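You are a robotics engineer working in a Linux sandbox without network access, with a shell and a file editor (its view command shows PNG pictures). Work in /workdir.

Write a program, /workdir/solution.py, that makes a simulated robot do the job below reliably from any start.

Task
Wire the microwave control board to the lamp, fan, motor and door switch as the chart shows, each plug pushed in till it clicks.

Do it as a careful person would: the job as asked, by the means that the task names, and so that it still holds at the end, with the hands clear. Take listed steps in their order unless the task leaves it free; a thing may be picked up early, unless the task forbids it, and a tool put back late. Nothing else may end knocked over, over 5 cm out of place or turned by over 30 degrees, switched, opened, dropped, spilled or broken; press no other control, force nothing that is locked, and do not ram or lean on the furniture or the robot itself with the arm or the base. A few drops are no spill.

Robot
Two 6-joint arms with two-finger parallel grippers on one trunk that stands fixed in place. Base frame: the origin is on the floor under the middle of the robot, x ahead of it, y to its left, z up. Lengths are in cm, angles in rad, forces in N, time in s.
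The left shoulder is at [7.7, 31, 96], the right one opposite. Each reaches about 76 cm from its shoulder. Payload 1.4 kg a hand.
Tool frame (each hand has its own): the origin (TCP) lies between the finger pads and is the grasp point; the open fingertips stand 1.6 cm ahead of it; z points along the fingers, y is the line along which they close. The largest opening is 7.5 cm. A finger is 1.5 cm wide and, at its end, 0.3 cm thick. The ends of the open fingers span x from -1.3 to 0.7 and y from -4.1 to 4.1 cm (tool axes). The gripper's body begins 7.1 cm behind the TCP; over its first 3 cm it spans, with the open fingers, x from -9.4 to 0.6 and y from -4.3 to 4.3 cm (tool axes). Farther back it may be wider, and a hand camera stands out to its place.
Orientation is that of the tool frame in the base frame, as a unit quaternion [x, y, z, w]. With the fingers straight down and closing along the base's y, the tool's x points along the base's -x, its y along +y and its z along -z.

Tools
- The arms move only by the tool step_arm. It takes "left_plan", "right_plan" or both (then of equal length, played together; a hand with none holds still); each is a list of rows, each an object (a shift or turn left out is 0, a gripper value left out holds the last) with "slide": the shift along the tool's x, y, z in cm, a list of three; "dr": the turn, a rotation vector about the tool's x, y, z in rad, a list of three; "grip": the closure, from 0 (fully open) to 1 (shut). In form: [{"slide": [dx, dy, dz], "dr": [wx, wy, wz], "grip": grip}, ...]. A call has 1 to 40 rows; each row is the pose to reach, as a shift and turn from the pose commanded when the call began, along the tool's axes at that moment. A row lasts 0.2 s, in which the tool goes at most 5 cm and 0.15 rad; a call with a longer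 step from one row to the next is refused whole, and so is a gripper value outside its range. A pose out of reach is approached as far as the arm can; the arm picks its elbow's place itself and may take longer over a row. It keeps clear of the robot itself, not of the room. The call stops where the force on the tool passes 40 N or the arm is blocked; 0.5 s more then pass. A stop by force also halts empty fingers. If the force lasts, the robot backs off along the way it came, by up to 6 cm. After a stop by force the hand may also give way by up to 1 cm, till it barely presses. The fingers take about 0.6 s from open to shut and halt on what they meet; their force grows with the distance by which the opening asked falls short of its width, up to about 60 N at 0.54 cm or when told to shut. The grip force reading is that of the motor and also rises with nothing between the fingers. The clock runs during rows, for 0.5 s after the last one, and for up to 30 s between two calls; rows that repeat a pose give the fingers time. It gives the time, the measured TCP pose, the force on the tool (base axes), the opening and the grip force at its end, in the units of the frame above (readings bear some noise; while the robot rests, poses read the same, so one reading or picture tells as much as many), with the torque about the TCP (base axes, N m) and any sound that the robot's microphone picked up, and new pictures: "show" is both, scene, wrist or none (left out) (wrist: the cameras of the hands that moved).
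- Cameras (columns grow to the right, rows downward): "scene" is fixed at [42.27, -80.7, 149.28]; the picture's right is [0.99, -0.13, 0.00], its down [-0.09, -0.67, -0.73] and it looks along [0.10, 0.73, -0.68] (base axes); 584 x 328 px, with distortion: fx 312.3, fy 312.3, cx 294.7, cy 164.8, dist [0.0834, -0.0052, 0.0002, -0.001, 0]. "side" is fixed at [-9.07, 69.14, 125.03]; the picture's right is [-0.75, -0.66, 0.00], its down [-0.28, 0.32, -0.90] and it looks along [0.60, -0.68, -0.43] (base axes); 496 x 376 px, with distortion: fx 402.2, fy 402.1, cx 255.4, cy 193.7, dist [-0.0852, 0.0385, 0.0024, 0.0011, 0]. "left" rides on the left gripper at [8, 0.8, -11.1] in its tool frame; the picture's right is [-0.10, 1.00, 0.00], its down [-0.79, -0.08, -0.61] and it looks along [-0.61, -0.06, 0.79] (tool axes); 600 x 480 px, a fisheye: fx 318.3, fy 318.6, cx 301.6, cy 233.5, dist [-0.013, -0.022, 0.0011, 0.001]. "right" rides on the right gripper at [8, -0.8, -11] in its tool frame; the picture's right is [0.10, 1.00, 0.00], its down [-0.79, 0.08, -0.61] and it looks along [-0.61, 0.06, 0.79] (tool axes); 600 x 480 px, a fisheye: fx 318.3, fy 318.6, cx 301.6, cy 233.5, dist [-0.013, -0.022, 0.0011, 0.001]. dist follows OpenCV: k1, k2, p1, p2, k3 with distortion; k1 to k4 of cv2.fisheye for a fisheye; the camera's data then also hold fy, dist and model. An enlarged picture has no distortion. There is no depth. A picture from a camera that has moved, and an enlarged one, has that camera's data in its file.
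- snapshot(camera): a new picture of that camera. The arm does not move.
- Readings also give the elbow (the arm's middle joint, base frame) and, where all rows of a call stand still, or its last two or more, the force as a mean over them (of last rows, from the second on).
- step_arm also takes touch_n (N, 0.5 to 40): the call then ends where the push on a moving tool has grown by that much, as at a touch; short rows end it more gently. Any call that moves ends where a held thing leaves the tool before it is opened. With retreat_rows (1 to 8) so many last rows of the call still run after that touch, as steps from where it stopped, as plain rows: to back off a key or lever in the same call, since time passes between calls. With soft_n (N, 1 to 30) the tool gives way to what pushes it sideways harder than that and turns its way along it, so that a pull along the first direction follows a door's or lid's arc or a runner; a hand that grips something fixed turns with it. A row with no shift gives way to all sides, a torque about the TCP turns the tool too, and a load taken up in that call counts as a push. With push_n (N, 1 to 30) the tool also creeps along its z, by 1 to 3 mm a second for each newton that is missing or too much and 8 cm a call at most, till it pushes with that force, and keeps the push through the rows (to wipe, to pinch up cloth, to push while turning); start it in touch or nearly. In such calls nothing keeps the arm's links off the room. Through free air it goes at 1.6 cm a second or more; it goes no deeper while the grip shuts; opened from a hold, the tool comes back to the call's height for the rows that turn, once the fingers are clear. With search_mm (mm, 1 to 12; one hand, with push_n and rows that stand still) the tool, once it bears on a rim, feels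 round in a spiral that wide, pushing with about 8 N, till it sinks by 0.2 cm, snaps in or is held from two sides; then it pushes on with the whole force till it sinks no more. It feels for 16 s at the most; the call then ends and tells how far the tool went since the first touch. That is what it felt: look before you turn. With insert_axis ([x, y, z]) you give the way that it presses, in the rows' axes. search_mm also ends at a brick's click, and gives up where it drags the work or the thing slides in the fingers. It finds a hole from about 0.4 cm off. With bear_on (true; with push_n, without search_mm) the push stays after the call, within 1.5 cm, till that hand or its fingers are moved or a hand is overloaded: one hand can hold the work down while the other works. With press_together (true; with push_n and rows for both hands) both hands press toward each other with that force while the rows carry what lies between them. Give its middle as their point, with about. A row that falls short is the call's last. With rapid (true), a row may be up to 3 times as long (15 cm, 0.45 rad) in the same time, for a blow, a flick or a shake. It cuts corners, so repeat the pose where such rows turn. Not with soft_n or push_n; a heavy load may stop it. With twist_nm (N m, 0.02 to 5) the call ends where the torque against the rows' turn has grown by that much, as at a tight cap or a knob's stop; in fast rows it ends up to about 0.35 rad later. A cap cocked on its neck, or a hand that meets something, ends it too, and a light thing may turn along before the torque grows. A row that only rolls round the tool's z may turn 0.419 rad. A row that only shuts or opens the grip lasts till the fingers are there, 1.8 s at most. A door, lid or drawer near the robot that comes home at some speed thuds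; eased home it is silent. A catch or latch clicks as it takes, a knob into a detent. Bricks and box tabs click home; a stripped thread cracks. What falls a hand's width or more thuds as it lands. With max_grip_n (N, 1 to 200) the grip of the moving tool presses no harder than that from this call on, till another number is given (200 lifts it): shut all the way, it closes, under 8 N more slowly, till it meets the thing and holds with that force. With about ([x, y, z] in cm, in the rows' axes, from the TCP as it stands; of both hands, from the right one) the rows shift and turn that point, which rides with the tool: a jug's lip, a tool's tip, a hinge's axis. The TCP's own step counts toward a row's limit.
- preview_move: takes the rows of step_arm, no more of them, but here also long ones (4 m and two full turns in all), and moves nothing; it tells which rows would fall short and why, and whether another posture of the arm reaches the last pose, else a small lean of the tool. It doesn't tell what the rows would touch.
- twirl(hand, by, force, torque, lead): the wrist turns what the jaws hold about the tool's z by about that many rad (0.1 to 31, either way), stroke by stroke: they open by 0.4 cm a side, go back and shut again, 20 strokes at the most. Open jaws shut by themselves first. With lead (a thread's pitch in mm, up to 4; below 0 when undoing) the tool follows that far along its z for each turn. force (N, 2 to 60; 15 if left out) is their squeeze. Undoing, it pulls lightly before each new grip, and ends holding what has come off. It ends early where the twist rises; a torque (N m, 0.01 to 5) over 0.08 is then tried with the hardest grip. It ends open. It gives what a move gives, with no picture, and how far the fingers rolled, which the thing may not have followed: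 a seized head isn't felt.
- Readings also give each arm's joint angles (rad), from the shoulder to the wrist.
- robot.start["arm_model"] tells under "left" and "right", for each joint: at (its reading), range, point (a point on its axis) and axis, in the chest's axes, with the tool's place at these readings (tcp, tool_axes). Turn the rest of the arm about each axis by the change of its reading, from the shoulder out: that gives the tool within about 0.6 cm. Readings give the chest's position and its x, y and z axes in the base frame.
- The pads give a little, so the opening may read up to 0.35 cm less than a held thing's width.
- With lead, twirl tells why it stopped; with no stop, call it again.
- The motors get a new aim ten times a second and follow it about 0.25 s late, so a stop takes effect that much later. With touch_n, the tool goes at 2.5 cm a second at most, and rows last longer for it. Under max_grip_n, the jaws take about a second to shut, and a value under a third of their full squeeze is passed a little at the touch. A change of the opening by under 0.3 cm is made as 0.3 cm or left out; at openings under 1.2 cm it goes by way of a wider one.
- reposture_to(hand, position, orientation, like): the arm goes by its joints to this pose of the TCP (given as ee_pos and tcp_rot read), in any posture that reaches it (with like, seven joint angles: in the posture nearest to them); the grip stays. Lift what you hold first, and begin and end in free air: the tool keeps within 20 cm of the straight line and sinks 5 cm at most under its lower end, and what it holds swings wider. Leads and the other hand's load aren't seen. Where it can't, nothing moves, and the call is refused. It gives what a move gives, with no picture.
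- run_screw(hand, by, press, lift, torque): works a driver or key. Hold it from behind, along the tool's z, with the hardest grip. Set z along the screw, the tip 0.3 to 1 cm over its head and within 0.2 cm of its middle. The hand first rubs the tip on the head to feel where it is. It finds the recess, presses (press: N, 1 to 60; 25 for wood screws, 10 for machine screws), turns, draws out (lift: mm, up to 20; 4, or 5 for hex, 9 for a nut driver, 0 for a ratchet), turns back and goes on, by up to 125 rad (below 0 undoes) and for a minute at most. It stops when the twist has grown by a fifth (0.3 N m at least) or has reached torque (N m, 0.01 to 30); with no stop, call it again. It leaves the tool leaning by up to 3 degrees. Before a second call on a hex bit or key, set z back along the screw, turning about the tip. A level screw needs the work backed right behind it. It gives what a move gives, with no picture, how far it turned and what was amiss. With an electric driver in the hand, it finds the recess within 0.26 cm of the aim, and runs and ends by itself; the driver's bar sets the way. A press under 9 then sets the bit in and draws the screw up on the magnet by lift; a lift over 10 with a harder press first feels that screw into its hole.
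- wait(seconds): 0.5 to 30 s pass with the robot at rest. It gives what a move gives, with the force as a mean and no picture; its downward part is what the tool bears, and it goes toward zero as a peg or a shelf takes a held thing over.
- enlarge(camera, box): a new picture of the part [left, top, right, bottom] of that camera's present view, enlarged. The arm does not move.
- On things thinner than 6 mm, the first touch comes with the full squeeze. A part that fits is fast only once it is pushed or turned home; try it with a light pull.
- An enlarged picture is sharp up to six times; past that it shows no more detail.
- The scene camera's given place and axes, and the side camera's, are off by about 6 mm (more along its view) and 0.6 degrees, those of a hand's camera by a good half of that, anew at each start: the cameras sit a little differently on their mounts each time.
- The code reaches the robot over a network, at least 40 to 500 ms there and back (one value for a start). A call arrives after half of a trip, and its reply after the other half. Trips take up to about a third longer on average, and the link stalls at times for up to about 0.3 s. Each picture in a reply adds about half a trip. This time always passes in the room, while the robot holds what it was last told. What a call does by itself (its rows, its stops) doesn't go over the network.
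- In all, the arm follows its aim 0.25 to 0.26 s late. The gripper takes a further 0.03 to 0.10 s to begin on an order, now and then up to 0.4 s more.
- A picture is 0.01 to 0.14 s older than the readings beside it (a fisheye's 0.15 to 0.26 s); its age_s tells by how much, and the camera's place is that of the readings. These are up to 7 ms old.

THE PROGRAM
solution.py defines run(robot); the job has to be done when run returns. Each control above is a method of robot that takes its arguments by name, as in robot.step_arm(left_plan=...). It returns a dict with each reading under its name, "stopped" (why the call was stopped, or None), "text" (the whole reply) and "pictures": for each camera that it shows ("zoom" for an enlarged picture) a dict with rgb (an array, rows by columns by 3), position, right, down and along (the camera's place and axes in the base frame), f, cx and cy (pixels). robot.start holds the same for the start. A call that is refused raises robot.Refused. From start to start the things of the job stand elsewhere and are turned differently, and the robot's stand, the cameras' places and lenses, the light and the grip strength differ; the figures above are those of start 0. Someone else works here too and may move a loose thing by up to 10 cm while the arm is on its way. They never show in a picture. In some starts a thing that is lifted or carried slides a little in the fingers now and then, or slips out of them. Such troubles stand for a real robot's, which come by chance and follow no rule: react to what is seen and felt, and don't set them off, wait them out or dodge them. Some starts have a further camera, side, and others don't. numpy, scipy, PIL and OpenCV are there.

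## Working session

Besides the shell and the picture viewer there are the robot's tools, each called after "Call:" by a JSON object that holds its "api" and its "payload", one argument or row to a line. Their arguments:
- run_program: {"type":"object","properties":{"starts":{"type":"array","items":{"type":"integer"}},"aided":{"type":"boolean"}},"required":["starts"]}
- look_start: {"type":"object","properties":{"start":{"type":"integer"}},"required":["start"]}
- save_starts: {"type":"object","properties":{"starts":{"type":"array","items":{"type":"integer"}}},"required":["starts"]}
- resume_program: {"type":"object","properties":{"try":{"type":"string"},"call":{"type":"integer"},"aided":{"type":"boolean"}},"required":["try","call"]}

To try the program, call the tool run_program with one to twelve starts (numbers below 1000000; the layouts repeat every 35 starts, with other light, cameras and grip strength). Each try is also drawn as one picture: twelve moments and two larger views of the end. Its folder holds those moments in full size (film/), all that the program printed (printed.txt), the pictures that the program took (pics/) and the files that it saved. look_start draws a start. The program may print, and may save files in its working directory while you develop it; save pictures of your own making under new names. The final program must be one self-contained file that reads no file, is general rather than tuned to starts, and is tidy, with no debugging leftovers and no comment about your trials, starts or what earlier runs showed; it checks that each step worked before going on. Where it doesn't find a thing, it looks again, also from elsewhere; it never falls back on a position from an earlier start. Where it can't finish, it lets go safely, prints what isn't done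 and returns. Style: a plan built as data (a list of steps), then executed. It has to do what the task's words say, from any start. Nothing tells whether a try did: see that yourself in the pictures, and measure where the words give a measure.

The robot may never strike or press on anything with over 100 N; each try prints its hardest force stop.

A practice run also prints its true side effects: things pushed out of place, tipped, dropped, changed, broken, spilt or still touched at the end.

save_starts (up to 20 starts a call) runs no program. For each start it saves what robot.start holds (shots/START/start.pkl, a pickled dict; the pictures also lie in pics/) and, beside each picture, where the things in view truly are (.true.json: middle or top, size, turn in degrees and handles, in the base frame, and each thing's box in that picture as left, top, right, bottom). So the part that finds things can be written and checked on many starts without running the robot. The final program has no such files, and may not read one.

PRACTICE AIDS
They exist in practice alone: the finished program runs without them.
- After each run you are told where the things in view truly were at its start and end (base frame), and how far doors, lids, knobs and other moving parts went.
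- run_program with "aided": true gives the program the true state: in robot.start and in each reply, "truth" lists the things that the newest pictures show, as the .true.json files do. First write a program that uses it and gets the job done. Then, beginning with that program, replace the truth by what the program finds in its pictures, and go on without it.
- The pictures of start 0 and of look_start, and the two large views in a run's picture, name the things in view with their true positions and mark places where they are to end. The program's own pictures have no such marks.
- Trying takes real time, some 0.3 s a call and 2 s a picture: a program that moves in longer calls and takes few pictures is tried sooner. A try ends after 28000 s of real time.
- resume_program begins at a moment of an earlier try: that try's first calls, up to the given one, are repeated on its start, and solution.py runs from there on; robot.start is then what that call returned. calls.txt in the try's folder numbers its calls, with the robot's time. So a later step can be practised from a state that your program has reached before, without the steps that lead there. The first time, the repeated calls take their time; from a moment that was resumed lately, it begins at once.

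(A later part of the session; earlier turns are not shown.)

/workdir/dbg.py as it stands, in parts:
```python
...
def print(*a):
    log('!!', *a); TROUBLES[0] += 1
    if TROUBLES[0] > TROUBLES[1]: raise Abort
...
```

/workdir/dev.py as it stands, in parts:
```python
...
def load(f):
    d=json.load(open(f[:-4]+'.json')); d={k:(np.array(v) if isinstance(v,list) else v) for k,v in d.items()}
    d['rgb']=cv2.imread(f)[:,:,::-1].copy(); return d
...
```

Call:
{"api": "run_program", "payload": {
  "starts": [193,195,196,197,203,204,205,206,207,208,209]
}}

```text
start 193: the program ran to its end; ended at 577 s after 477 calls; force stops 0; side effects: none; picture: runs/038_start193/film.png
truly, at the start (base frame, cm): yellow harness lead middle [44.7, 36.7, 74.2]; yellow harness plug middle [55.3, 34.9, 74.6], turned -112.0 degrees; yellow harness plug middle [53.5, 30.5, 74.6], turned -112.0 degrees; blue harness lead middle [53.5, 44.5, 74.2]; blue harness plug middle [64.1, 46.6, 74.6], turned -92.0 degrees; blue harness plug middle [63.9, 41.8, 74.6], turned -92.0 degrees; red harness lead middle [59.9, -27.4, 74.2]; red harness plug middle [70.4, -29.5, 74.6], turned -114.0 degrees; red harness plug middle [68.5, -33.9, 74.6], turned -114.0 degrees; green harness lead middle [39.0, -27.3, 74.2]; green harness plug middle [49.8, -26.8, 74.6], turned -101.0 degrees; green harness plug middle [48.9, -31.6, 74.6], turned -101.0 degrees
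truly, at the end (base frame, cm): yellow harness lead middle [41.1, 16.0, 76.4]; yellow harness plug middle [47.3, 5.8, 77.6], turned -99.0 degrees; yellow harness plug middle [50.2, 24.1, 77.6], turned -99.0 degrees; blue harness lead middle [38.9, 12.0, 76.5]; blue harness plug middle [46.6, 2.1, 77.6], turned -103.0 degrees; blue harness plug middle [49.0, 16.7, 77.6], turned -99.0 degrees; red harness lead middle [39.1, 1.4, 76.8]; red harness plug middle [47.9, 9.5, 77.6], turned 81.0 degrees; red harness plug middle [44.9, -8.9, 77.6], turned -100.0 degrees; green harness lead middle [36.6, -7.8, 75.9]; green harness plug middle [43.8, -16.3, 77.6], turned -100.0 degrees; green harness plug middle [46.1, -1.7, 77.6], turned -98.0 degrees
in 8 calls 477 troubles 1

start 195: the program ran to its end; ended at 608 s after 453 calls; force stops 0; side effects: none; picture: runs/038_start195/film.png
truly, at the start (base frame, cm): yellow harness lead middle [42.7, 41.0, 74.2]; yellow harness plug middle [53.3, 39.4, 74.6], turned -112.0 degrees; yellow harness plug middle [51.6, 34.9, 74.6], turned -112.0 degrees; blue harness lead middle [56.9, 46.2, 74.2]; blue harness plug middle [67.6, 46.3, 74.6], turned -102.0 degrees; blue harness plug middle [66.6, 41.7, 74.6], turned -102.0 degrees; red harness lead middle [43.4, -40.0, 74.2]; red harness plug middle [52.2, -33.8, 74.6], turned -68.0 degrees; red harness plug middle [54.0, -38.2, 74.6], turned -68.0 degrees; green harness lead middle [44.7, -25.1, 74.2]; green harness plug middle [55.3, -23.2, 74.6], turned -92.0 degrees; green harness plug middle [55.1, -28.0, 74.6], turned -93.0 degrees
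truly, at the end (base frame, cm): yellow harness lead middle [39.1, 19.9, 76.4]; yellow harness plug middle [45.8, 10.1, 77.6], turned -96.0 degrees; yellow harness plug middle [47.7, 28.6, 77.6], turned -95.0 degrees; blue harness lead middle [37.1, 15.5, 76.6]; blue harness plug middle [45.4, 6.3, 77.6], turned -96.0 degrees; blue harness plug middle [46.9, 21.1, 77.6], turned -96.0 degrees; red harness lead middle [36.8, 5.2, 76.5]; red harness plug middle [44.3, -4.7, 77.6], turned -97.0 degrees; red harness plug middle [46.2, 13.8, 77.6], turned -96.0 degrees; green harness lead middle [35.8, -4.0, 75.8]; green harness plug middle [43.5, -12.2, 77.6], turned -97.0 degrees; green harness plug middle [45.0, 2.5, 77.6], turned -95.0 degrees
in 8 calls 453 troubles 0

start 196: the program ran to its end; ended at 691 s after 528 calls; force stops 0; side effects: none; picture: runs/038_start196/film.png
truly, at the start (base frame, cm): yellow harness lead middle [60.6, 42.5, 74.2]; yellow harness plug middle [71.0, 39.8, 74.6], turned -118.0 degrees; yellow harness plug middle [68.7, 35.5, 74.6], turned -118.0 degrees; blue harness lead middle [54.4, 51.4, 74.2]; blue harness plug middle [65.1, 51.3, 74.6], turned -103.0 degrees; blue harness plug middle [64.0, 46.6, 74.6], turned -103.0 degrees; red harness lead middle [53.3, -28.1, 74.2]; red harness plug middle [64.3, -29.2, 74.6], turned -118.0 degrees; red harness plug middle [62.0, -33.5, 74.6], turned -118.0 degrees; green harness lead middle [48.1, -20.1, 74.2]; green harness plug middle [58.8, -21.3, 74.6], turned -109.0 degrees; green harness plug middle [57.3, -25.8, 74.6], turned -109.0 degrees
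truly, at the end (base frame, cm): yellow harness lead middle [46.1, 19.2, 76.4]; yellow harness plug middle [52.1, 8.9, 77.6], turned -100.0 degrees; yellow harness plug middle [55.4, 27.2, 77.6], turned -99.0 degrees; blue harness lead middle [43.9, 15.0, 76.7]; blue harness plug middle [51.4, 5.2, 77.6], turned -100.0 degrees; blue harness plug middle [54.1, 19.9, 77.6], turned -100.0 degrees; red harness lead middle [42.8, 4.8, 76.6]; red harness plug middle [49.5, -5.7, 77.6], turned -101.0 degrees; red harness plug middle [52.8, 12.6, 77.6], turned -99.0 degrees; green harness lead middle [41.1, -4.3, 75.9]; green harness plug middle [48.1, -13.0, 77.6], turned -103.0 degrees; green harness plug middle [50.8, 1.4, 77.6], turned -99.0 degrees
in 8 calls 528 troubles 0

start 197: the program ran to its end; ended at 825 s after 615 calls; force stops 0; side effects: none; picture: runs/038_start197/film.png
truly, at the start (base frame, cm): yellow harness lead middle [54.1, 23.8, 74.2]; yellow harness plug middle [62.9, 29.9, 74.6], turned -68.0 degrees; yellow harness plug middle [64.7, 25.4, 74.6], turned -68.0 degrees; blue harness lead middle [44.1, 38.7, 74.2]; blue harness plug middle [54.8, 38.0, 74.6], turned -107.0 degrees; blue harness plug middle [53.5, 33.4, 74.6], turned -107.0 degrees; red harness lead middle [65.2, -39.2, 74.3]; red harness plug middle [74.3, -32.8, 74.6], turned -90.0 degrees; red harness plug middle [74.3, -37.6, 74.6], turned -90.0 degrees; green harness lead middle [56.1, -32.2, 74.2]; green harness plug middle [67.2, -32.1, 74.6], turned -115.0 degrees; green harness plug middle [65.2, -36.4, 74.7], turned -115.0 degrees
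truly, at the end (base frame, cm): yellow harness lead middle [41.4, 7.4, 77.2]; yellow harness plug middle [46.4, 14.6, 77.6], turned -90.0 degrees; yellow harness plug middle [46.1, -3.9, 77.6], turned 88.0 degrees; blue harness lead middle [37.7, 0.0, 75.9]; blue harness plug middle [46.1, -7.7, 77.6], turned -94.0 degrees; blue harness plug middle [46.3, 7.1, 77.6], turned -89.0 degrees; red harness lead middle [38.4, -9.3, 76.4]; red harness plug middle [45.9, -18.8, 77.6], turned -91.0 degrees; red harness plug middle [46.2, -0.2, 77.6], turned -90.0 degrees; green harness lead middle [37.4, -18.6, 76.0]; green harness plug middle [45.8, -26.4, 77.6], turned -91.0 degrees; green harness plug middle [46.0, -11.6, 77.6], turned -91.0 degrees
in 8 calls 615 troubles 0

start 203: the program ran to its end; ended at 645 s after 521 calls; force stops 0; side effects: none; picture: runs/038_start203/film.png
truly, at the start (base frame, cm): yellow harness lead middle [34.4, 43.9, 74.2]; yellow harness plug middle [45.2, 44.3, 74.6], turned -101.0 degrees; yellow harness plug middle [44.2, 39.5, 74.6], turned -101.0 degrees; blue harness lead middle [56.1, 44.0, 74.2]; blue harness plug middle [62.6, 52.6, 74.6], turned -51.0 degrees; blue harness plug middle [65.7, 48.9, 74.6], turned -51.0 degrees; red harness lead middle [36.7, -23.4, 74.2]; red harness plug middle [46.7, -27.3, 74.6], turned -124.0 degrees; red harness plug middle [44.0, -31.3, 74.6], turned -124.0 degrees; green harness lead middle [37.3, -13.9, 74.2]; green harness plug middle [47.2, -18.0, 74.6], turned -125.0 degrees; green harness plug middle [44.4, -21.9, 74.6], turned -125.0 degrees; test rig middle [56.4, 13.1, 77.6], turned -83.0 degrees
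truly, at the end (base frame, cm): yellow harness lead middle [41.1, 22.4, 76.3]; yellow harness plug middle [49.8, 14.3, 77.6], turned -84.0 degrees; yellow harness plug middle [47.6, 32.7, 77.6], turned -83.0 degrees; blue harness lead middle [40.1, 17.8, 76.5]; blue harness plug middle [50.2, 10.5, 77.6], turned -83.0 degrees; blue harness plug middle [48.5, 25.3, 77.6], turned -83.0 degrees; red harness lead middle [44.8, 9.3, 76.6]; red harness plug middle [51.5, -0.5, 77.6], turned 96.0 degrees; red harness plug middle [49.3, 18.0, 77.6], turned 97.0 degrees; green harness lead middle [43.0, -1.5, 75.9]; green harness plug middle [52.2, -7.9, 77.6], turned -89.0 degrees; green harness plug middle [50.6, 6.7, 77.6], turned -83.0 degrees
in 8 calls 521 troubles 0

start 204: the program ran to its end; ended at 635 s after 443 calls; force stops 0; side effects: none; picture: runs/038_start204/film.png
truly, at the start (base frame, cm): yellow harness lead middle [46.5, 25.8, 74.2]; yellow harness plug middle [56.7, 29.3, 74.6], turned -84.0 degrees; yellow harness plug middle [57.2, 24.5, 74.6], turned -84.0 degrees; blue harness lead middle [52.5, 36.1, 74.2]; blue harness plug middle [63.2, 37.5, 74.6], turned -95.0 degrees; blue harness plug middle [62.8, 32.8, 74.6], turned -95.0 degrees; red harness lead middle [51.9, -43.1, 74.2]; red harness plug middle [62.6, -43.9, 74.6], turned -107.0 degrees; red harness plug middle [61.2, -48.4, 74.6], turned -107.0 degrees; green harness lead middle [41.8, -34.7, 74.2]; green harness plug middle [51.6, -30.3, 74.6], turned -79.0 degrees; green harness plug middle [52.6, -35.0, 74.6], turned -79.0 degrees
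truly, at the end (base frame, cm): yellow harness lead middle [42.2, 8.9, 76.3]; yellow harness plug middle [49.7, -0.3, 77.6], turned -94.0 degrees; yellow harness plug middle [50.1, 18.2, 77.6], turned -90.0 degrees; blue harness lead middle [40.7, 4.5, 76.5]; blue harness plug middle [49.7, -4.1, 77.6], turned -92.0 degrees; blue harness plug middle [50.0, 10.8, 77.6], turned -91.0 degrees; red harness lead middle [41.3, -5.9, 76.6]; red harness plug middle [49.4, -15.2, 77.6], turned -92.0 degrees; red harness plug middle [49.8, 3.4, 77.6], turned -89.0 degrees; green harness lead middle [41.0, -15.2, 75.8]; green harness plug middle [49.3, -22.7, 77.6], turned -92.0 degrees; green harness plug middle [49.6, -8.0, 77.6], turned -91.0 degrees
in 8 calls 443 troubles 0

start 205: the program ran to its end; ended at 746 s after 490 calls; force stops 0; side effects: none; picture: runs/038_start205/film.png
truly, at the start (base frame, cm): yellow harness lead middle [51.5, 29.4, 74.2]; yellow harness plug middle [61.2, 34.0, 74.6], turned -77.0 degrees; yellow harness plug middle [62.2, 29.3, 74.6], turned -77.0 degrees; blue harness lead middle [42.8, 45.6, 74.2]; blue harness plug middle [53.3, 47.8, 74.6], turned -91.0 degrees; blue harness plug middle [53.2, 43.0, 74.6], turned -91.0 degrees; red harness lead middle [57.6, -30.3, 74.3]; red harness plug middle [67.2, -25.2, 74.6], turned -110.0 degrees; red harness plug middle [65.5, -29.7, 74.6], turned -110.0 degrees; green harness lead middle [44.0, -25.6, 74.2]; green harness plug middle [54.8, -25.1, 74.6], turned -100.0 degrees; green harness plug middle [53.9, -29.8, 74.7], turned -100.0 degrees
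truly, at the end (base frame, cm): yellow harness lead middle [42.6, 15.5, 76.4]; yellow harness plug middle [48.4, 5.2, 77.6], turned -102.0 degrees; yellow harness plug middle [52.0, 23.4, 77.6], turned -100.0 degrees; blue harness lead middle [40.3, 11.4, 76.6]; blue harness plug middle [47.7, 1.4, 77.6], turned -101.0 degrees; blue harness plug middle [50.5, 16.0, 77.6], turned -101.0 degrees; red harness lead middle [40.3, 1.2, 76.3]; red harness plug middle [45.5, -9.5, 77.6], turned -102.0 degrees; red harness plug middle [49.1, 8.9, 77.6], turned -101.0 degrees; green harness lead middle [37.2, -8.0, 75.9]; green harness plug middle [44.1, -16.8, 77.6], turned -102.0 degrees; green harness plug middle [46.9, -2.3, 77.6], turned -100.0 degrees
in 8 calls 490 troubles 0

start 206: the program ran to its end; ended at 572 s after 470 calls; force stops 0; side effects: none; picture: runs/038_start206/film.png
truly, at the start (base frame, cm): yellow harness lead middle [60.6, 26.9, 74.2]; yellow harness plug middle [69.1, 24.7, 74.6], turned -90.0 degrees; yellow harness plug middle [69.1, 19.9, 74.6], turned -90.0 degrees; blue harness lead middle [52.1, 43.5, 74.2]; blue harness plug middle [62.8, 44.5, 74.6], turned -98.0 degrees; blue harness plug middle [62.2, 39.7, 74.6], turned -98.0 degrees; red harness lead middle [45.2, -44.1, 74.2]; red harness plug middle [55.0, -39.7, 74.6], turned -79.0 degrees; red harness plug middle [55.9, -44.4, 74.6], turned -79.0 degrees; green harness lead middle [40.0, -32.6, 74.2]; green harness plug middle [47.4, -24.9, 74.6], turned -57.0 degrees; green harness plug middle [50.1, -28.9, 74.6], turned -57.0 degrees; test rig middle [53.7, 2.9, 77.6], turned -89.0 degrees
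truly, at the end (base frame, cm): yellow harness lead middle [39.3, 13.5, 76.3]; yellow harness plug middle [47.0, 4.9, 77.6], turned -89.0 degrees; yellow harness plug middle [46.7, 23.4, 77.6], turned -89.0 degrees; blue harness lead middle [38.0, 9.0, 76.3]; blue harness plug middle [47.0, 1.0, 77.6], turned -89.0 degrees; blue harness plug middle [46.8, 15.9, 77.6], turned -89.0 degrees; red harness lead middle [38.9, -1.0, 76.3]; red harness plug middle [47.2, -10.0, 77.6], turned -90.0 degrees; red harness plug middle [46.9, 8.6, 77.6], turned -89.0 degrees; green harness lead middle [38.7, -10.3, 75.8]; green harness plug middle [47.3, -17.5, 77.6], turned -90.0 degrees; green harness plug middle [47.1, -2.8, 77.6], turned -89.0 degrees
in 8 calls 470 troubles 0

start 207: the program ran to its end; ended at 620 s after 502 calls; force stops 0; side effects: none; picture: runs/038_start207/film.png
truly, at the start (base frame, cm): yellow harness lead middle [37.9, 17.7, 74.2]; yellow harness plug middle [45.0, 25.8, 74.7], turned -54.0 degrees; yellow harness plug middle [47.8, 21.9, 74.6], turned -54.0 degrees; blue harness lead middle [50.1, 26.5, 74.3]; blue harness plug middle [58.4, 26.5, 74.6], turned -70.0 degrees; blue harness plug middle [60.0, 21.9, 74.6], turned -70.0 degrees; red harness lead middle [43.2, -49.6, 74.2]; red harness plug middle [52.3, -43.9, 74.6], turned -71.0 degrees; red harness plug middle [53.9, -48.4, 74.6], turned -71.0 degrees; green harness lead middle [49.9, -34.1, 74.2]; green harness plug middle [60.3, -37.1, 74.6], turned -119.0 degrees; green harness plug middle [57.9, -41.3, 74.6], turned -119.0 degrees; test rig middle [53.2, -7.6, 77.7], turned -100.0 degrees
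truly, at the end (base frame, cm): yellow harness lead middle [40.4, 5.6, 76.0]; yellow harness plug middle [46.4, -5.0, 77.6], turned -101.0 degrees; yellow harness plug middle [49.8, 13.2, 77.6], turned -100.0 degrees; blue harness lead middle [38.9, -0.6, 76.1]; blue harness plug middle [45.7, -8.8, 77.6], turned -102.0 degrees; blue harness plug middle [48.4, 5.8, 77.6], turned -97.0 degrees; red harness lead middle [37.6, -8.9, 76.6]; red harness plug middle [43.7, -19.7, 77.6], turned -101.0 degrees; red harness plug middle [47.1, -1.3, 77.6], turned -100.0 degrees; green harness lead middle [35.4, -18.3, 75.8]; green harness plug middle [42.4, -27.1, 77.6], turned -101.0 degrees; green harness plug middle [45.0, -12.6, 77.6], turned -100.0 degrees
in 8 calls 502 troubles 0

start 208: the program ran to its end; ended at 633 s after 496 calls; force stops 0; side effects: none; picture: runs/038_start208/film.png
truly, at the start (base frame, cm): yellow harness lead middle [40.6, 33.4, 74.2]; yellow harness plug middle [49.1, 40.0, 74.6], turned -65.0 degrees; yellow harness plug middle [51.1, 35.7, 74.6], turned -65.0 degrees; blue harness lead middle [56.1, 41.9, 74.2]; blue harness plug middle [65.0, 44.4, 74.6], turned -65.0 degrees; blue harness plug middle [67.1, 40.1, 74.6], turned -65.0 degrees; red harness lead middle [59.0, -17.6, 74.2]; red harness plug middle [69.7, -18.3, 74.6], turned -107.0 degrees; red harness plug middle [68.3, -22.9, 74.6], turned -107.0 degrees; green harness lead middle [41.6, -25.2, 74.2]; green harness plug middle [52.1, -23.0, 74.6], turned -91.0 degrees; green harness plug middle [52.0, -27.8, 74.6], turned -91.0 degrees; test rig middle [54.0, 6.8, 77.7], turned -80.0 degrees
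truly, at the end (base frame, cm): yellow harness lead middle [37.7, 15.3, 76.1]; yellow harness plug middle [46.9, 7.5, 77.6], turned -81.0 degrees; yellow harness plug middle [43.7, 25.8, 77.6], turned -80.0 degrees; blue harness lead middle [38.2, 8.9, 76.4]; blue harness plug middle [47.6, 3.8, 77.6], turned -80.0 degrees; blue harness plug middle [45.0, 18.4, 77.6], turned -80.0 degrees; red harness lead middle [40.0, 0.5, 76.3]; red harness plug middle [49.4, -7.2, 77.6], turned -81.0 degrees; red harness plug middle [46.3, 11.2, 77.6], turned -79.0 degrees; green harness lead middle [41.2, -8.8, 75.9]; green harness plug middle [50.7, -14.6, 77.6], turned -81.0 degrees; green harness plug middle [48.2, 0.0, 77.6], turned -80.0 degrees
in 8 calls 496 troubles 0

start 209: the program ran to its end; ended at 557 s after 461 calls; force stops 0; side effects: none; picture: runs/038_start209/film.png
truly, at the start (base frame, cm): yellow harness lead middle [58.6, 26.0, 74.2]; yellow harness plug middle [68.7, 29.6, 74.6], turned -83.0 degrees; yellow harness plug middle [69.3, 24.9, 74.6], turned -83.0 degrees; blue harness lead middle [35.1, 47.3, 74.2]; blue harness plug middle [45.8, 48.4, 74.6], turned -97.0 degrees; blue harness plug middle [45.2, 43.7, 74.6], turned -97.0 degrees; red harness lead middle [43.9, -38.5, 74.2]; red harness plug middle [53.6, -33.9, 74.6], turned -78.0 degrees; red harness plug middle [54.6, -38.5, 74.6], turned -78.0 degrees; green harness lead middle [53.5, -29.1, 74.2]; green harness plug middle [62.6, -24.1, 74.6], turned -66.0 degrees; green harness plug middle [64.5, -28.5, 74.6], turned -66.0 degrees; test rig middle [53.4, 2.9, 77.7], turned -82.0 degrees
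truly, at the end (base frame, cm): yellow harness lead middle [37.2, 11.5, 76.3]; yellow harness plug middle [46.4, 3.7, 77.6], turned -82.0 degrees; yellow harness plug middle [43.5, 22.0, 77.6], turned -80.0 degrees; blue harness lead middle [36.1, 6.5, 76.0]; blue harness plug middle [47.0, -0.1, 77.6], turned 99.0 degrees; blue harness plug middle [44.7, 14.7, 77.6], turned 99.0 degrees; red harness lead middle [40.3, -2.8, 76.0]; red harness plug middle [45.8, 7.4, 77.6], turned -80.0 degrees; red harness plug middle [48.7, -11.0, 77.6], turned -83.0 degrees; green harness lead middle [40.4, -12.8, 75.9]; green harness plug middle [49.9, -18.4, 77.6], turned -82.0 degrees; green harness plug middle [47.6, -3.8, 77.6], turned -80.0 degrees
in 8 calls 461 troubles 0
```

```bash
cd /workdir && ls runs/038_start209 | head -20 && cat dbg.py && cat runs/038_start209/printed.txt | head && for d in runs/03[678]_start*; do echo "$(basename $d) snap $(grep -c 'heard.*snap' $d/log.txt) pop $(grep -c 'heard.*pop' $d/log.txt) thud $(grep -c 'heard.*thud' $d/log.txt) other $(grep 'heard' $d/log.txt | grep -v 'snap\|pop\|thud' | wc -l)"; done | column -c 200
```

```text
calls.txt
d098_sock.jpg
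d101_sock.jpg
d106_sock.jpg
d114_sock.jpg
d121_seat.jpg
d137_sock.jpg
d140_sock.jpg
d145_sock.jpg
d148_sock.jpg
d150_sock.jpg
d157_seat.jpg
d181_sock.jpg
d184_sock.jpg
d189_sock.jpg
d194_sock.jpg
d201_seat.jpg
d219_sock.jpg
d223_sock.jpg
d229_sock.jpg


# ================= debug harness
import pickle, time, os, builtins, traceback
np.set_printoptions(suppress=True, precision=2, linewidth=200, legacy='1.25')
LOG = open('log.txt', 'w'); CALLS = [0]; ROBOT = [None]
def log(*a): LOG.write(f'{CALLS[0]:4d} ' + ' '.join(map(str, a)) + '\n'); LOG.flush()
TROUBLES = [0, 8]; MAXCALLS = [950]
class Abort(Exception): pass
def print(*a):
    log('!!', *a); TROUBLES[0] += 1
    if TROUBLES[0] > TROUBLES[1]: raise Abort
def show(T): return np.r_[T[:3, 3], np.degrees(rotvec(T[:3, :3])).round(1)]
def flat(T): return np.r_[T[:2, 3], np.degrees(heading(T)).round(1)]
def tilt(T): return np.degrees([(np.arctan2(T[2, 1], T[2, 2]) + np.pi / 2) % np.pi - np.pi / 2, -np.arcsin(T[2, 0])]).round()
def heard(r): return ' '.join(l for l in r['text'].splitlines() if l.startswith('heard'))
def dbg(view, items, tag, hidden=None):
    im = view.rgb[:, :, ::-1].copy()
    for k, (model, T) in enumerate(items):
        for u in view.project(apply(T, model.outline(T, hidden if k == 0 else None, view)[0])):
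            cv2.circle(im, tuple(np.round(u).astype(int)), 1, (255, 0, 255) if k == 0 else (255, 255, 0), -1)
    cv2.imwrite(f'd{CALLS[0]:03d}_{tag}.jpg', im)
def truth(job, socket):
    t = ROBOT[0].last.get('truth')
    if not t: return ''
    t = t['things'] if isinstance(t, dict) else t
    rig = [e for e in t if 'rig' in e['name']]
    if not rig: return ''
    R = level(*rig[0]['centre'][:2], 74, np.radians(rig[0]['yaw'] + 90))
    pl = [apply(inv(R), e['centre']) - [FACE - TIP, SOCKETS[socket], HOLE] for e in t if e['name'] == job.colour + ' harness plug']
    return f"TRUE {min(pl, key=norm) if pl else ''}"
class Spy:
    time = 0
    def __init__(s, robot): s.robot, s.start, s.Refused, s.last = robot, robot.start, robot.Refused, robot.start
    def __getattr__(s, name):
        def call(**kw):
            if CALLS[0] > MAXCALLS[0] or os.path.exists('/workdir/STOP'): raise Abort
            s.last = r = getattr(s.robot, name)(**kw); CALLS[0] += 1; s.time = r.get('time_s', s.time)
            if r.get('stopped') or (heard(r) and 'snap' not in heard(r)): log('** ', name, r.get('stopped'), heard(r))
            if name in ('snapshot', 'enlarge') and JOB[0] is not None:
                j = JOB[0]; h = j.hand
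                SHOTS[CALLS[0]] = dict(side=h.side, camera=h.camera, mount=h.mount.copy(), width=h.width, rig=j.rig, held=j.held, filled=dict(j.filled), colour=j.colour, grey=getattr(h, 'view', None) and h.view.grey)
            return r
        return call
JOB = [None]; SHOTS = {}
def save(job, tag):
    robot = job.hands['left'].robot
    state = {k: v for k, v in job.__dict__.items() if k not in ('hands', 'hand', 'robot', 'faults')}
    hands = {s: {k: v for k, v in h.__dict__.items() if k not in ('robot', 'reply', 'view')} for s, h in job.hands.items()}
    pickle.dump((state, hands, job.hand and job.hand.side), open(f'state_{CALLS[0]:03d}_{tag}.pkl', 'wb'))
def restore(robot, path):
    state, hands, side = pickle.load(open(path, 'rb'))
    job = Wiring.__new__(Wiring); job.__dict__.update(state); job.hands = {}
    for s, d in hands.items():
        h = job.hands[s] = Hand.__new__(Hand); h.__dict__.update(d); h.robot = robot
    job.hand = job.hands.get(side); job.robot = robot; job.faults = (Trouble, robot.Refused, ValueError, IndexError); JOB[0] = job
    for h in job.hands.values(): h.look()
    return job
_connect, _init = Wiring.connect, Wiring.__init__
def connect(self, *a, **k):
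    log('==== connect', a or k, round(ROBOT[0].time), 'cpu', round(time.process_time()), time.strftime('%H:%M:%S')); save(self, 'connect')
    try: return _connect(self, *a, **k)
    finally: pickle.dump(SHOTS, open('shots.pkl', 'wb'))
def init(self, robot): _init(self, robot); JOB[0] = self
Wiring.connect, Wiring.__init__ = connect, init
_run = run
def run(robot):
    ROBOT[0] = Spy(robot)
    try: (globals().get('experiment') or _run)(ROBOT[0])
    except Abort: builtins.print('aborted')
    except Exception: log(traceback.format_exc()); raise
    finally:
        pickle.dump(SHOTS, open('shots.pkl', 'wb'))
        log('END', JOB[0] and JOB[0].filled, round(ROBOT[0].time), 'cpu', round(time.process_time()), time.strftime('%H:%M:%S'))
        builtins.print('in', JOB[0] and len(JOB[0].filled), 'calls', CALLS[0], 'troubles', TROUBLES[0])
in 8 calls 461 troubles 0bash: column: command not found
```

```bash
cd /workdir && for d in runs/03[678]_start*; do echo -n "$(basename $d | sed 's/.*start//'):s$(grep -c 'heard.*snap' $d/log.txt),p$(grep -c 'heard.*pop' $d/log.txt),t$(grep -c 'heard.*thud' $d/log.txt),o$(grep 'heard' $d/log.txt | grep -v 'snap\|pop\|thud' | wc -l) "; done; echo; ls runs/038_start209 | grep -v '^d[0-9]\|^state'; ls shots | head -50 | tr '\n' ' '; head -30 runs/038_start209/calls.txt | cut -c1-200
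```

```text
143:s8,p0,t0,o0 146:s8,p0,t0,o0 150:s8,p0,t0,o0 153:s8,p0,t0,o0 154:s8,p0,t0,o0 156:s8,p0,t0,o0 159:s8,p0,t0,o0 163:s8,p0,t0,o0 164:s8,p0,t0,o0 165:s8,p0,t0,o0 166:s8,p0,t0,o0 167:s8,p0,t0,o0 175:s8,p0,t0,o0 176:s8,p0,t0,o0 177:s8,p0,t0,o0 179:s8,p0,t0,o0 180:s8,p0,t0,o0 182:s8,p0,t0,o0 183:s8,p0,t0,o0 184:s8,p0,t0,o0 186:s8,p0,t0,o0 187:s8,p0,t0,o0 190:s8,p0,t0,o0 192:s8,p0,t0,o0 193:s8,p0,t0,o0 195:s8,p0,t0,o0 196:s8,p0,t0,o0 197:s8,p0,t0,o0 203:s8,p0,t0,o0 204:s8,p0,t0,o0 205:s8,p0,t0,o0 206:s8,p0,t0,o0 207:s8,p0,t0,o0 208:s8,p0,t0,o0 209:s8,p0,t0,o0 
calls.txt
film
film.png
log.txt
pics
printed.txt
shots.pkl
solution.py
0 1 10 11 12 13 14 15 16 17 18 19 2 20 21 22 23 24 25 26 27 28 29 3 30 31 32 33 34 4 5 6 7 8 9 1 2.2 s step_arm
2 2.3 s snapshot
3 2.4 s enlarge
4 4.8 s step_arm
5 4.8 s snapshot
6 9.1 s step_arm
7 9.1 s snapshot
8 11.7 s step_arm
9 15.1 s step_arm
10 15.1 s snapshot
11 15.2 s enlarge
12 17.6 s step_arm
13 17.7 s snapshot
14 20.6 s step_arm
15 20.6 s snapshot
16 20.9 s enlarge
17 23.9 s step_arm
18 24.0 s snapshot
19 26.3 s step_arm
20 26.3 s snapshot
21 28.4 s step_arm
22 29.7 s step_arm
23 31.1 s step_arm
24 32.5 s step_arm
25 33.9 s step_arm
26 35.2 s step_arm
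27 36.6 s step_arm
28 38.0 s step_arm
29 39.3 s step_arm
30 40.7 s step_arm
```

```bash
cd /workdir && cat > t19.py <<'E'
import json, glob, numpy as np
E={175:(48.2,17.7,42.6,-22.8),176:(52.2,12.7,45.6,-27.7),177:(50.0,19.1,48.6,-21.8),179:(41.0,15.4,52.5,-23.8),180:(51.6,29.0,52.5,-11.9),182:(43.0,23.1,46.9,-17.7),183:(43.7,20.9,45.0,-20.0),184:(48.4,13.3,42.3,-27.3),186:(49.5,22.2,43.2,-18.3),187:(45.7,25.5,48.2,-15.4),190:(51.1,27.8,47.7,-13.0),192:(47.1,28.3,44.2,-12.6),
193:(50.2,24.1,43.8,-16.3),195:(47.7,28.6,43.5,-12.2),196:(55.4,27.2,48.1,-13.0),197:(46.4,14.6,45.8,-26.4),203:(47.6,32.7,52.2,-7.9),204:(50.1,18.2,49.3,-22.7),205:(52.0,23.4,44.1,-16.8),206:(46.7,23.4,47.3,-17.5),207:(49.8,13.2,42.4,-27.1),208:(43.7,25.8,50.7,-14.6),209:(43.5,22.0,49.9,-18.4)}
for s,e in E.items():
    a,b=np.array(e[:2]),np.array(e[2:]); y=(a-b)/np.linalg.norm(a-b); x=np.array([y[1],-y[0]]); c=(a+b)/2+x*(5.72+1.6-0.75)
    rig=None
    for f in glob.glob(f'shots/{s%35}/**/*.true.json',recursive=True):
        t=json.load(open(f)); t=t['things'] if isinstance(t,dict) else t
        for k in t:
            if 'rig' in k['name']: rig=k
    if rig is None: print(s,'no truth'); continue
    print(s, s%35, (c-rig['centre'][:2]).round(1), round(np.degrees(np.arctan2(x[1],x[0]))-rig['yaw']-90,1))
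E
python3 t19.py
```

```text
175 no truth
176 1 [0.1 0. ] -0.3
177 no truth
179 no truth
180 no truth
182 7 [-0.1 -0.1] 0.5
183 no truth
184 9 [0. 0.] 0.5
186 11 [ 0.  -0.1] 0.2
187 12 [ 0.1 -0. ] -0.5
190 15 [ 0. -0.] 0.2
192 no truth
193 no truth
195 no truth
196 no truth
197 no truth
203 28 [0. 0.] -0.5
204 29 [0.1 0. ] -0.1
205 no truth
206 no truth
207 32 [-0.6 -0.5] -0.4
208 33 [-0.3 -0.1] -0.2
209 34 [-0.2 -0.1] 1.0
```

View /workdir/runs/038_start209/film.png

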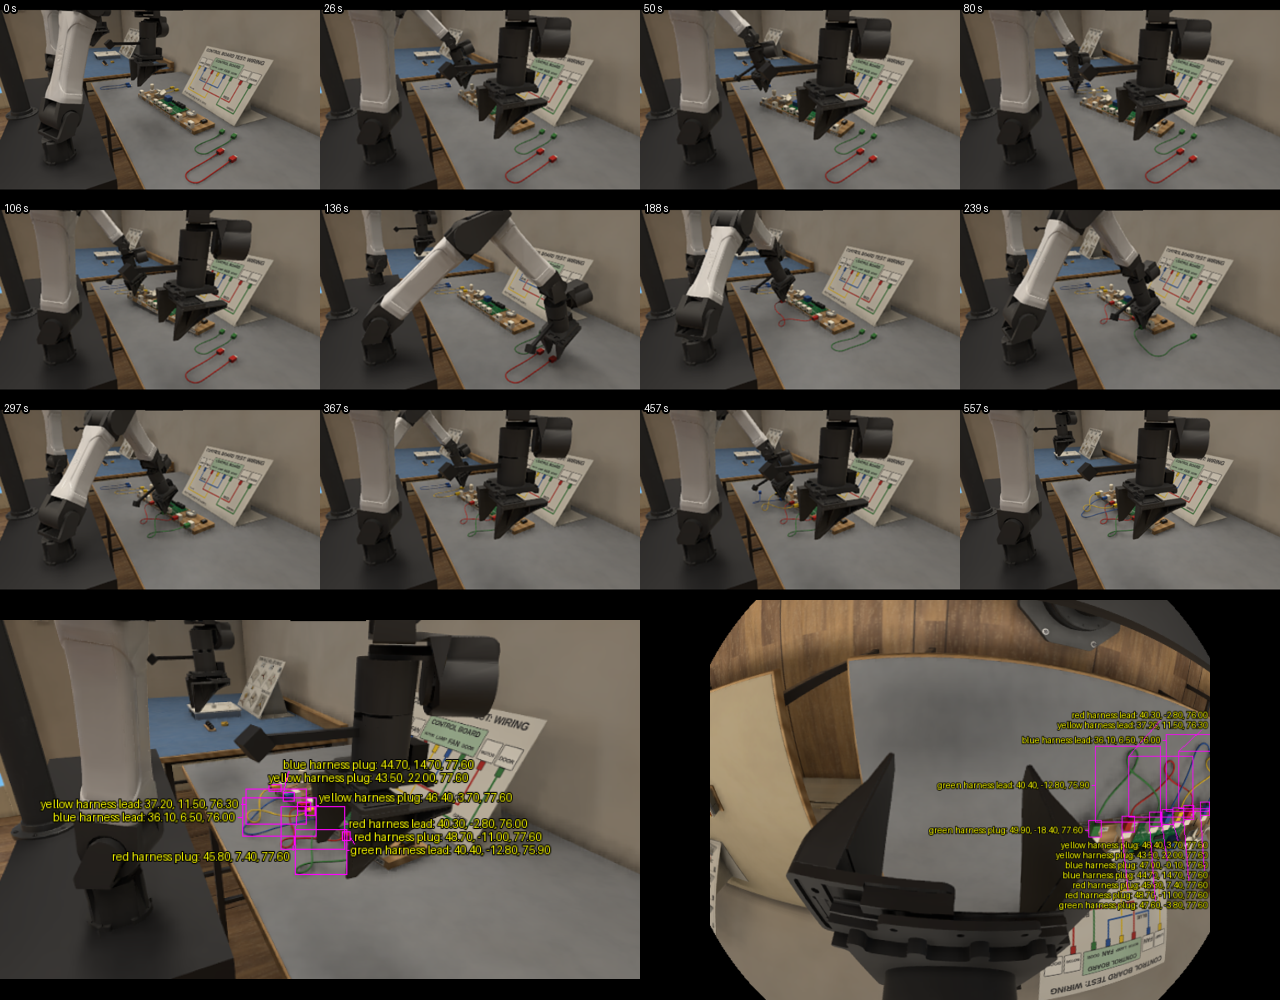

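```bash
cd /workdir && ls runs/038_start209/pics | tail -12; python3 - <<'E'
import cv2, glob, numpy as np
fs=sorted(glob.glob('runs/038_start209/pics/*.png'))
wide=[f for f in fs if 'zoom' not in f]
ims=[cv2.imread(f) for f in (wide[-3],wide[-4])]
print(wide[-4:],[i.shape for i in ims])
cv2.imwrite('m.png',np.hstack([cv2.resize(cv2.rotate(i,cv2.ROTATE_180),None,fx=1.5,fy=1.5,interpolation=cv2.INTER_CUBIC) for i in ims]))
E
```

```text
496_left.json
496_left.png
497_zoom.json
497_zoom.png
500_right.json
500_right.png
501_zoom.json
501_zoom.png
503_right.json
503_right.png
504_zoom.json
504_zoom.png
['runs/038_start209/pics/493_left.png', 'runs/038_start209/pics/496_left.png', 'runs/038_start209/pics/500_right.png', 'runs/038_start209/pics/503_right.png'] [(480, 600, 3), (480, 600, 3)]
```

View /workdir/m.png

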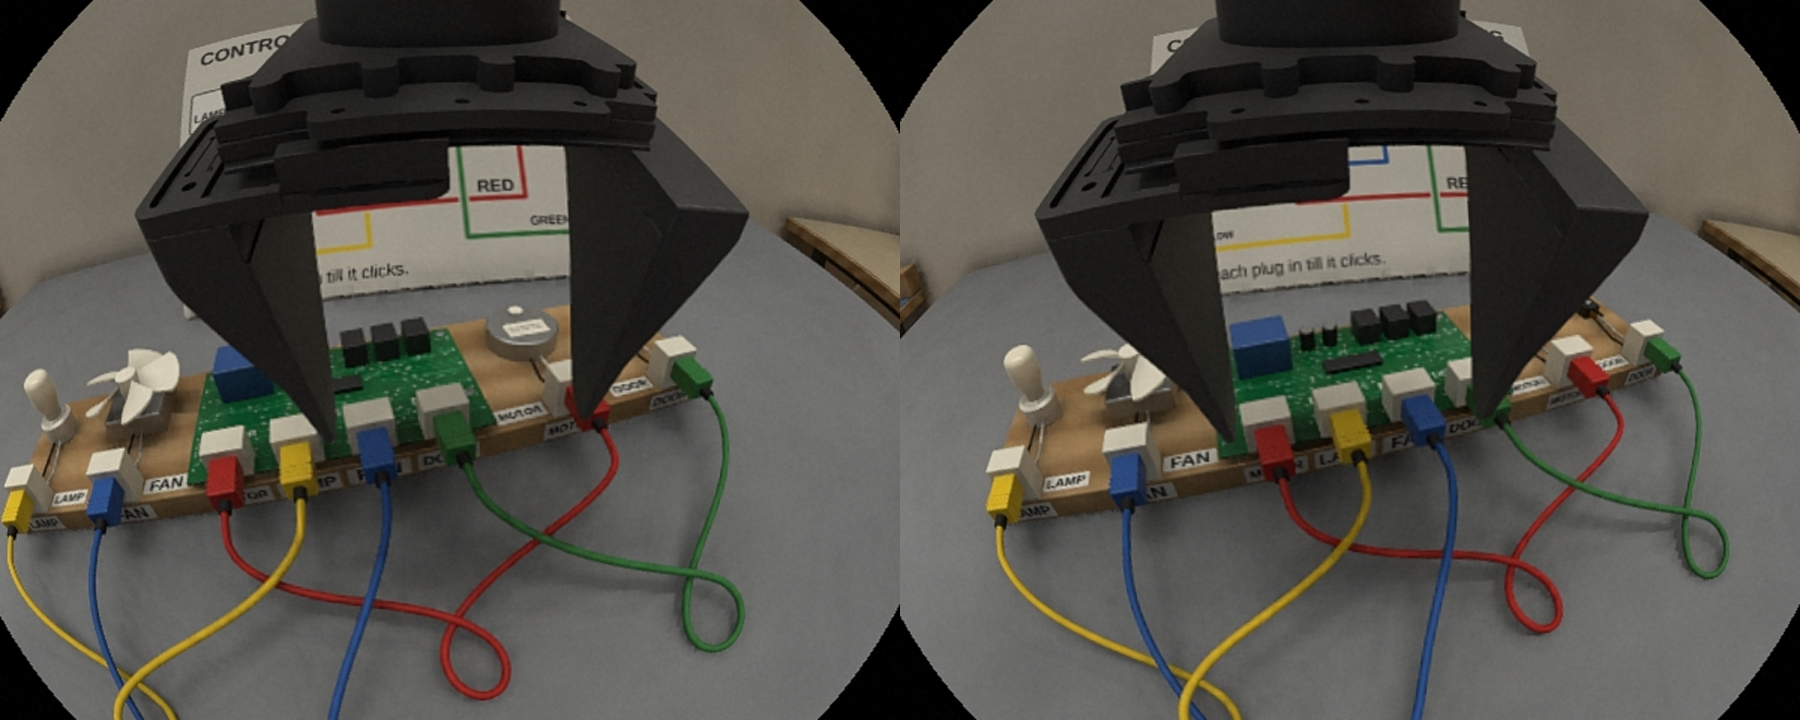

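```bash
cd /workdir && cat src/[a-d]_*.py | grep -v '#D$' > /tmp/final.py && wc -l /tmp/final.py && awk 'length>125{print FILENAME":"FNR": "length": "$0}' /tmp/final.py | cut -c15-200; python3 names.py; cat ed.py; python3 -m pyflakes /tmp/final.py 2>&1 | head -3
```

```text
1640 /tmp/final.py
434: 129:     count, labels, stats, _ = cv2.connectedComponentsWithStats(cv2.morphologyEx(mask, cv2.MORPH_OPEN, np.ones((5, 5), np.uint8)))
439: 128:         poses = [inv(camera) @ level(x, y, TABLE + dz, yaw) @ shift(1) for yaw in np.arange(-0.6, 0.61, 0.04) for dz in (-1, 1)]
771: 132:         nearby = [level(x, y, 0, yaw) for x, y in ((0, 0), (2, 0), (-2, 0), (0, 2), (0, -2)) for yaw in np.linspace(-0.12, 0.12, 5)]
773: 130:             for guess in best_pose(RIG, view, [inv(hand.camera) @ self.rig @ offset for offset in offsets], 0.1, self.hidden)[:3]:
871: 129:         return np.reshape([apply(self.mouth(socket), (-x, 0, -x * x / 40)) for socket in self.filled for x in range(7)], (-1, 3))
1117: 144:                 self.found[colour] = (side, self.remoteness(colour, home @ shift(FACE, self.hand.sign * END)) + 50 * self.lies_in(colour, home))
1153: 126:         return (room > 0.7).all() and (RIG.distance(apply(inv(self.rig), centres)) > radii + 0.4).all() and hand.reaches(tool)
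1206: 126:         others, servers, anchors, plug, options = self.other_leads(), self.servers(socket), self.anchors(), self.taken[-1], []
1214: 127:                         + 3 * sum(max(0, 6 - apart(place, old) - 6 * abs(heading(place) - heading(old))) for old in self.laid))
1245: 130:             passing = min(gap(track[norm(track - track[0], axis=1) > 3], others), RIG.distance(apply(inv(self.rig), track)).min())
1246: 134:             needs = ((gaps.min(), 7, 6), (gaps.mean(), 9, 12), (passing, 4.5, 10), (RIG.distance(apply(inv(rig), line)).min(), 7, 10),
1247: 131:                      ((apply(inv(rig), line)[:, 1] * hand.sign).min(), END + 8, 3), (norm(ahead), span, 5), (46, norm(reach), 1.5))
1250: 139:             options += [(cost + 12 * (1 - follow) * abs(swing) + 20 * lean, stops, follow * swing, lean * unit(np.cross(reach, (0, 0, 1))))
1293: 130:                     found = find_plug(view, hand.camera, self.colour, spot, hand.hidden, heading(plug) + np.array([-0.2, 0, 0.2]))
1309: 128:         self.held = inv(grasp) @ shift(miss[0, 3], 0, miss[2, 3]) @ turn(y=rotvec(miss[:3, :3])[1] - slope * (abs(slope) > 0.1))
1355: 140:                        *(shift(0, 8 * s * (1 - np.sin(a)), 0.8 + 8 * np.cos(a)) @ turn(x=s * min(a, 1.08)) for a in (0, 0.5, 1, np.pi / 2))]
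1391: 130:         way = [shift(z=2.2) @ T for T in self.way_round(self.pinch_lead(stretch, grasp), goal @ shift(4))] + [goal @ shift(z=0.4)]
1406: 143:         plug, grip = next(((plug, grip) for plug in plugs for grip in GRIPS if self.suits(hand, seat(plug) @ hold(*grip), plug)), (None, None))
1412: 142:         way = [shift(z=4) @ plug, level(x, y, TABLE + 24), level(50, out, TABLE + 20), level(46, out, TABLE + 6), level(52, out, LYING + 0.2)]
1453: 131:             hand.push(hand.nearest(square @ inv(self.held), hand.q), [0.6 * force, force, force, 0.6 * force, 6 * self.rig[:3, 0]])
1489: 135:             hand.move(*(self.mouth(socket) @ shift(-0.7, *at) @ inv(self.held) for at in (self.nose(socket)[1:3], offset)), stride=0.5)
unused local ball in block
unused local middle in block
unused local half in block
unused local T in misses
unused local image in best_pose
unused local roll in find_plug
unused local slope in find_plug
unused local count in find_rig
unused local x in find_rig
unused local y in find_rig
unused local grip in play
unused local origin in play
unused local robot in __init__
unused local view in uppermost
unused local merit in refine_rig
unused local finger in hand_balls
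unused local own in suits
unused local hands in servers
unused local wanted in pinch_for
unused local cost in free_place
unused local swing in clear_way
unused local cost in clear_way
unused local tilt in clear_way
unused local place in lay
attrs undefined set()
long lines [771, 1117, 1246, 1247, 1250, 1355, 1406, 1412, 1453, 1489] lines 1640
class Ed:
    def __init__(s,p): s.p=p; s.s=open(p).read()
    def rep(s,a,b):
        assert s.s.count(a)==1,(s.s.count(a),a)
        s.s=s.s.replace(a,b)
    def func(s,name,new,indent='    '):
        import re
        m=re.search(r'^'+indent+r'def '+name+r'\(.*?(?=^'+indent+r'(def |# ---|@)|^\S|\Z)',s.s,re.S|re.M)
        assert m,name
        tail=m.group(0)[len(m.group(0).rstrip('\n')):]
        s.s=s.s[:m.start()]+(new.strip('\n')+tail if new else '')+s.s[m.end():]
    def save(s): open(s.p,'w').write(s.s)
python3.13: No module named pyflakes
```

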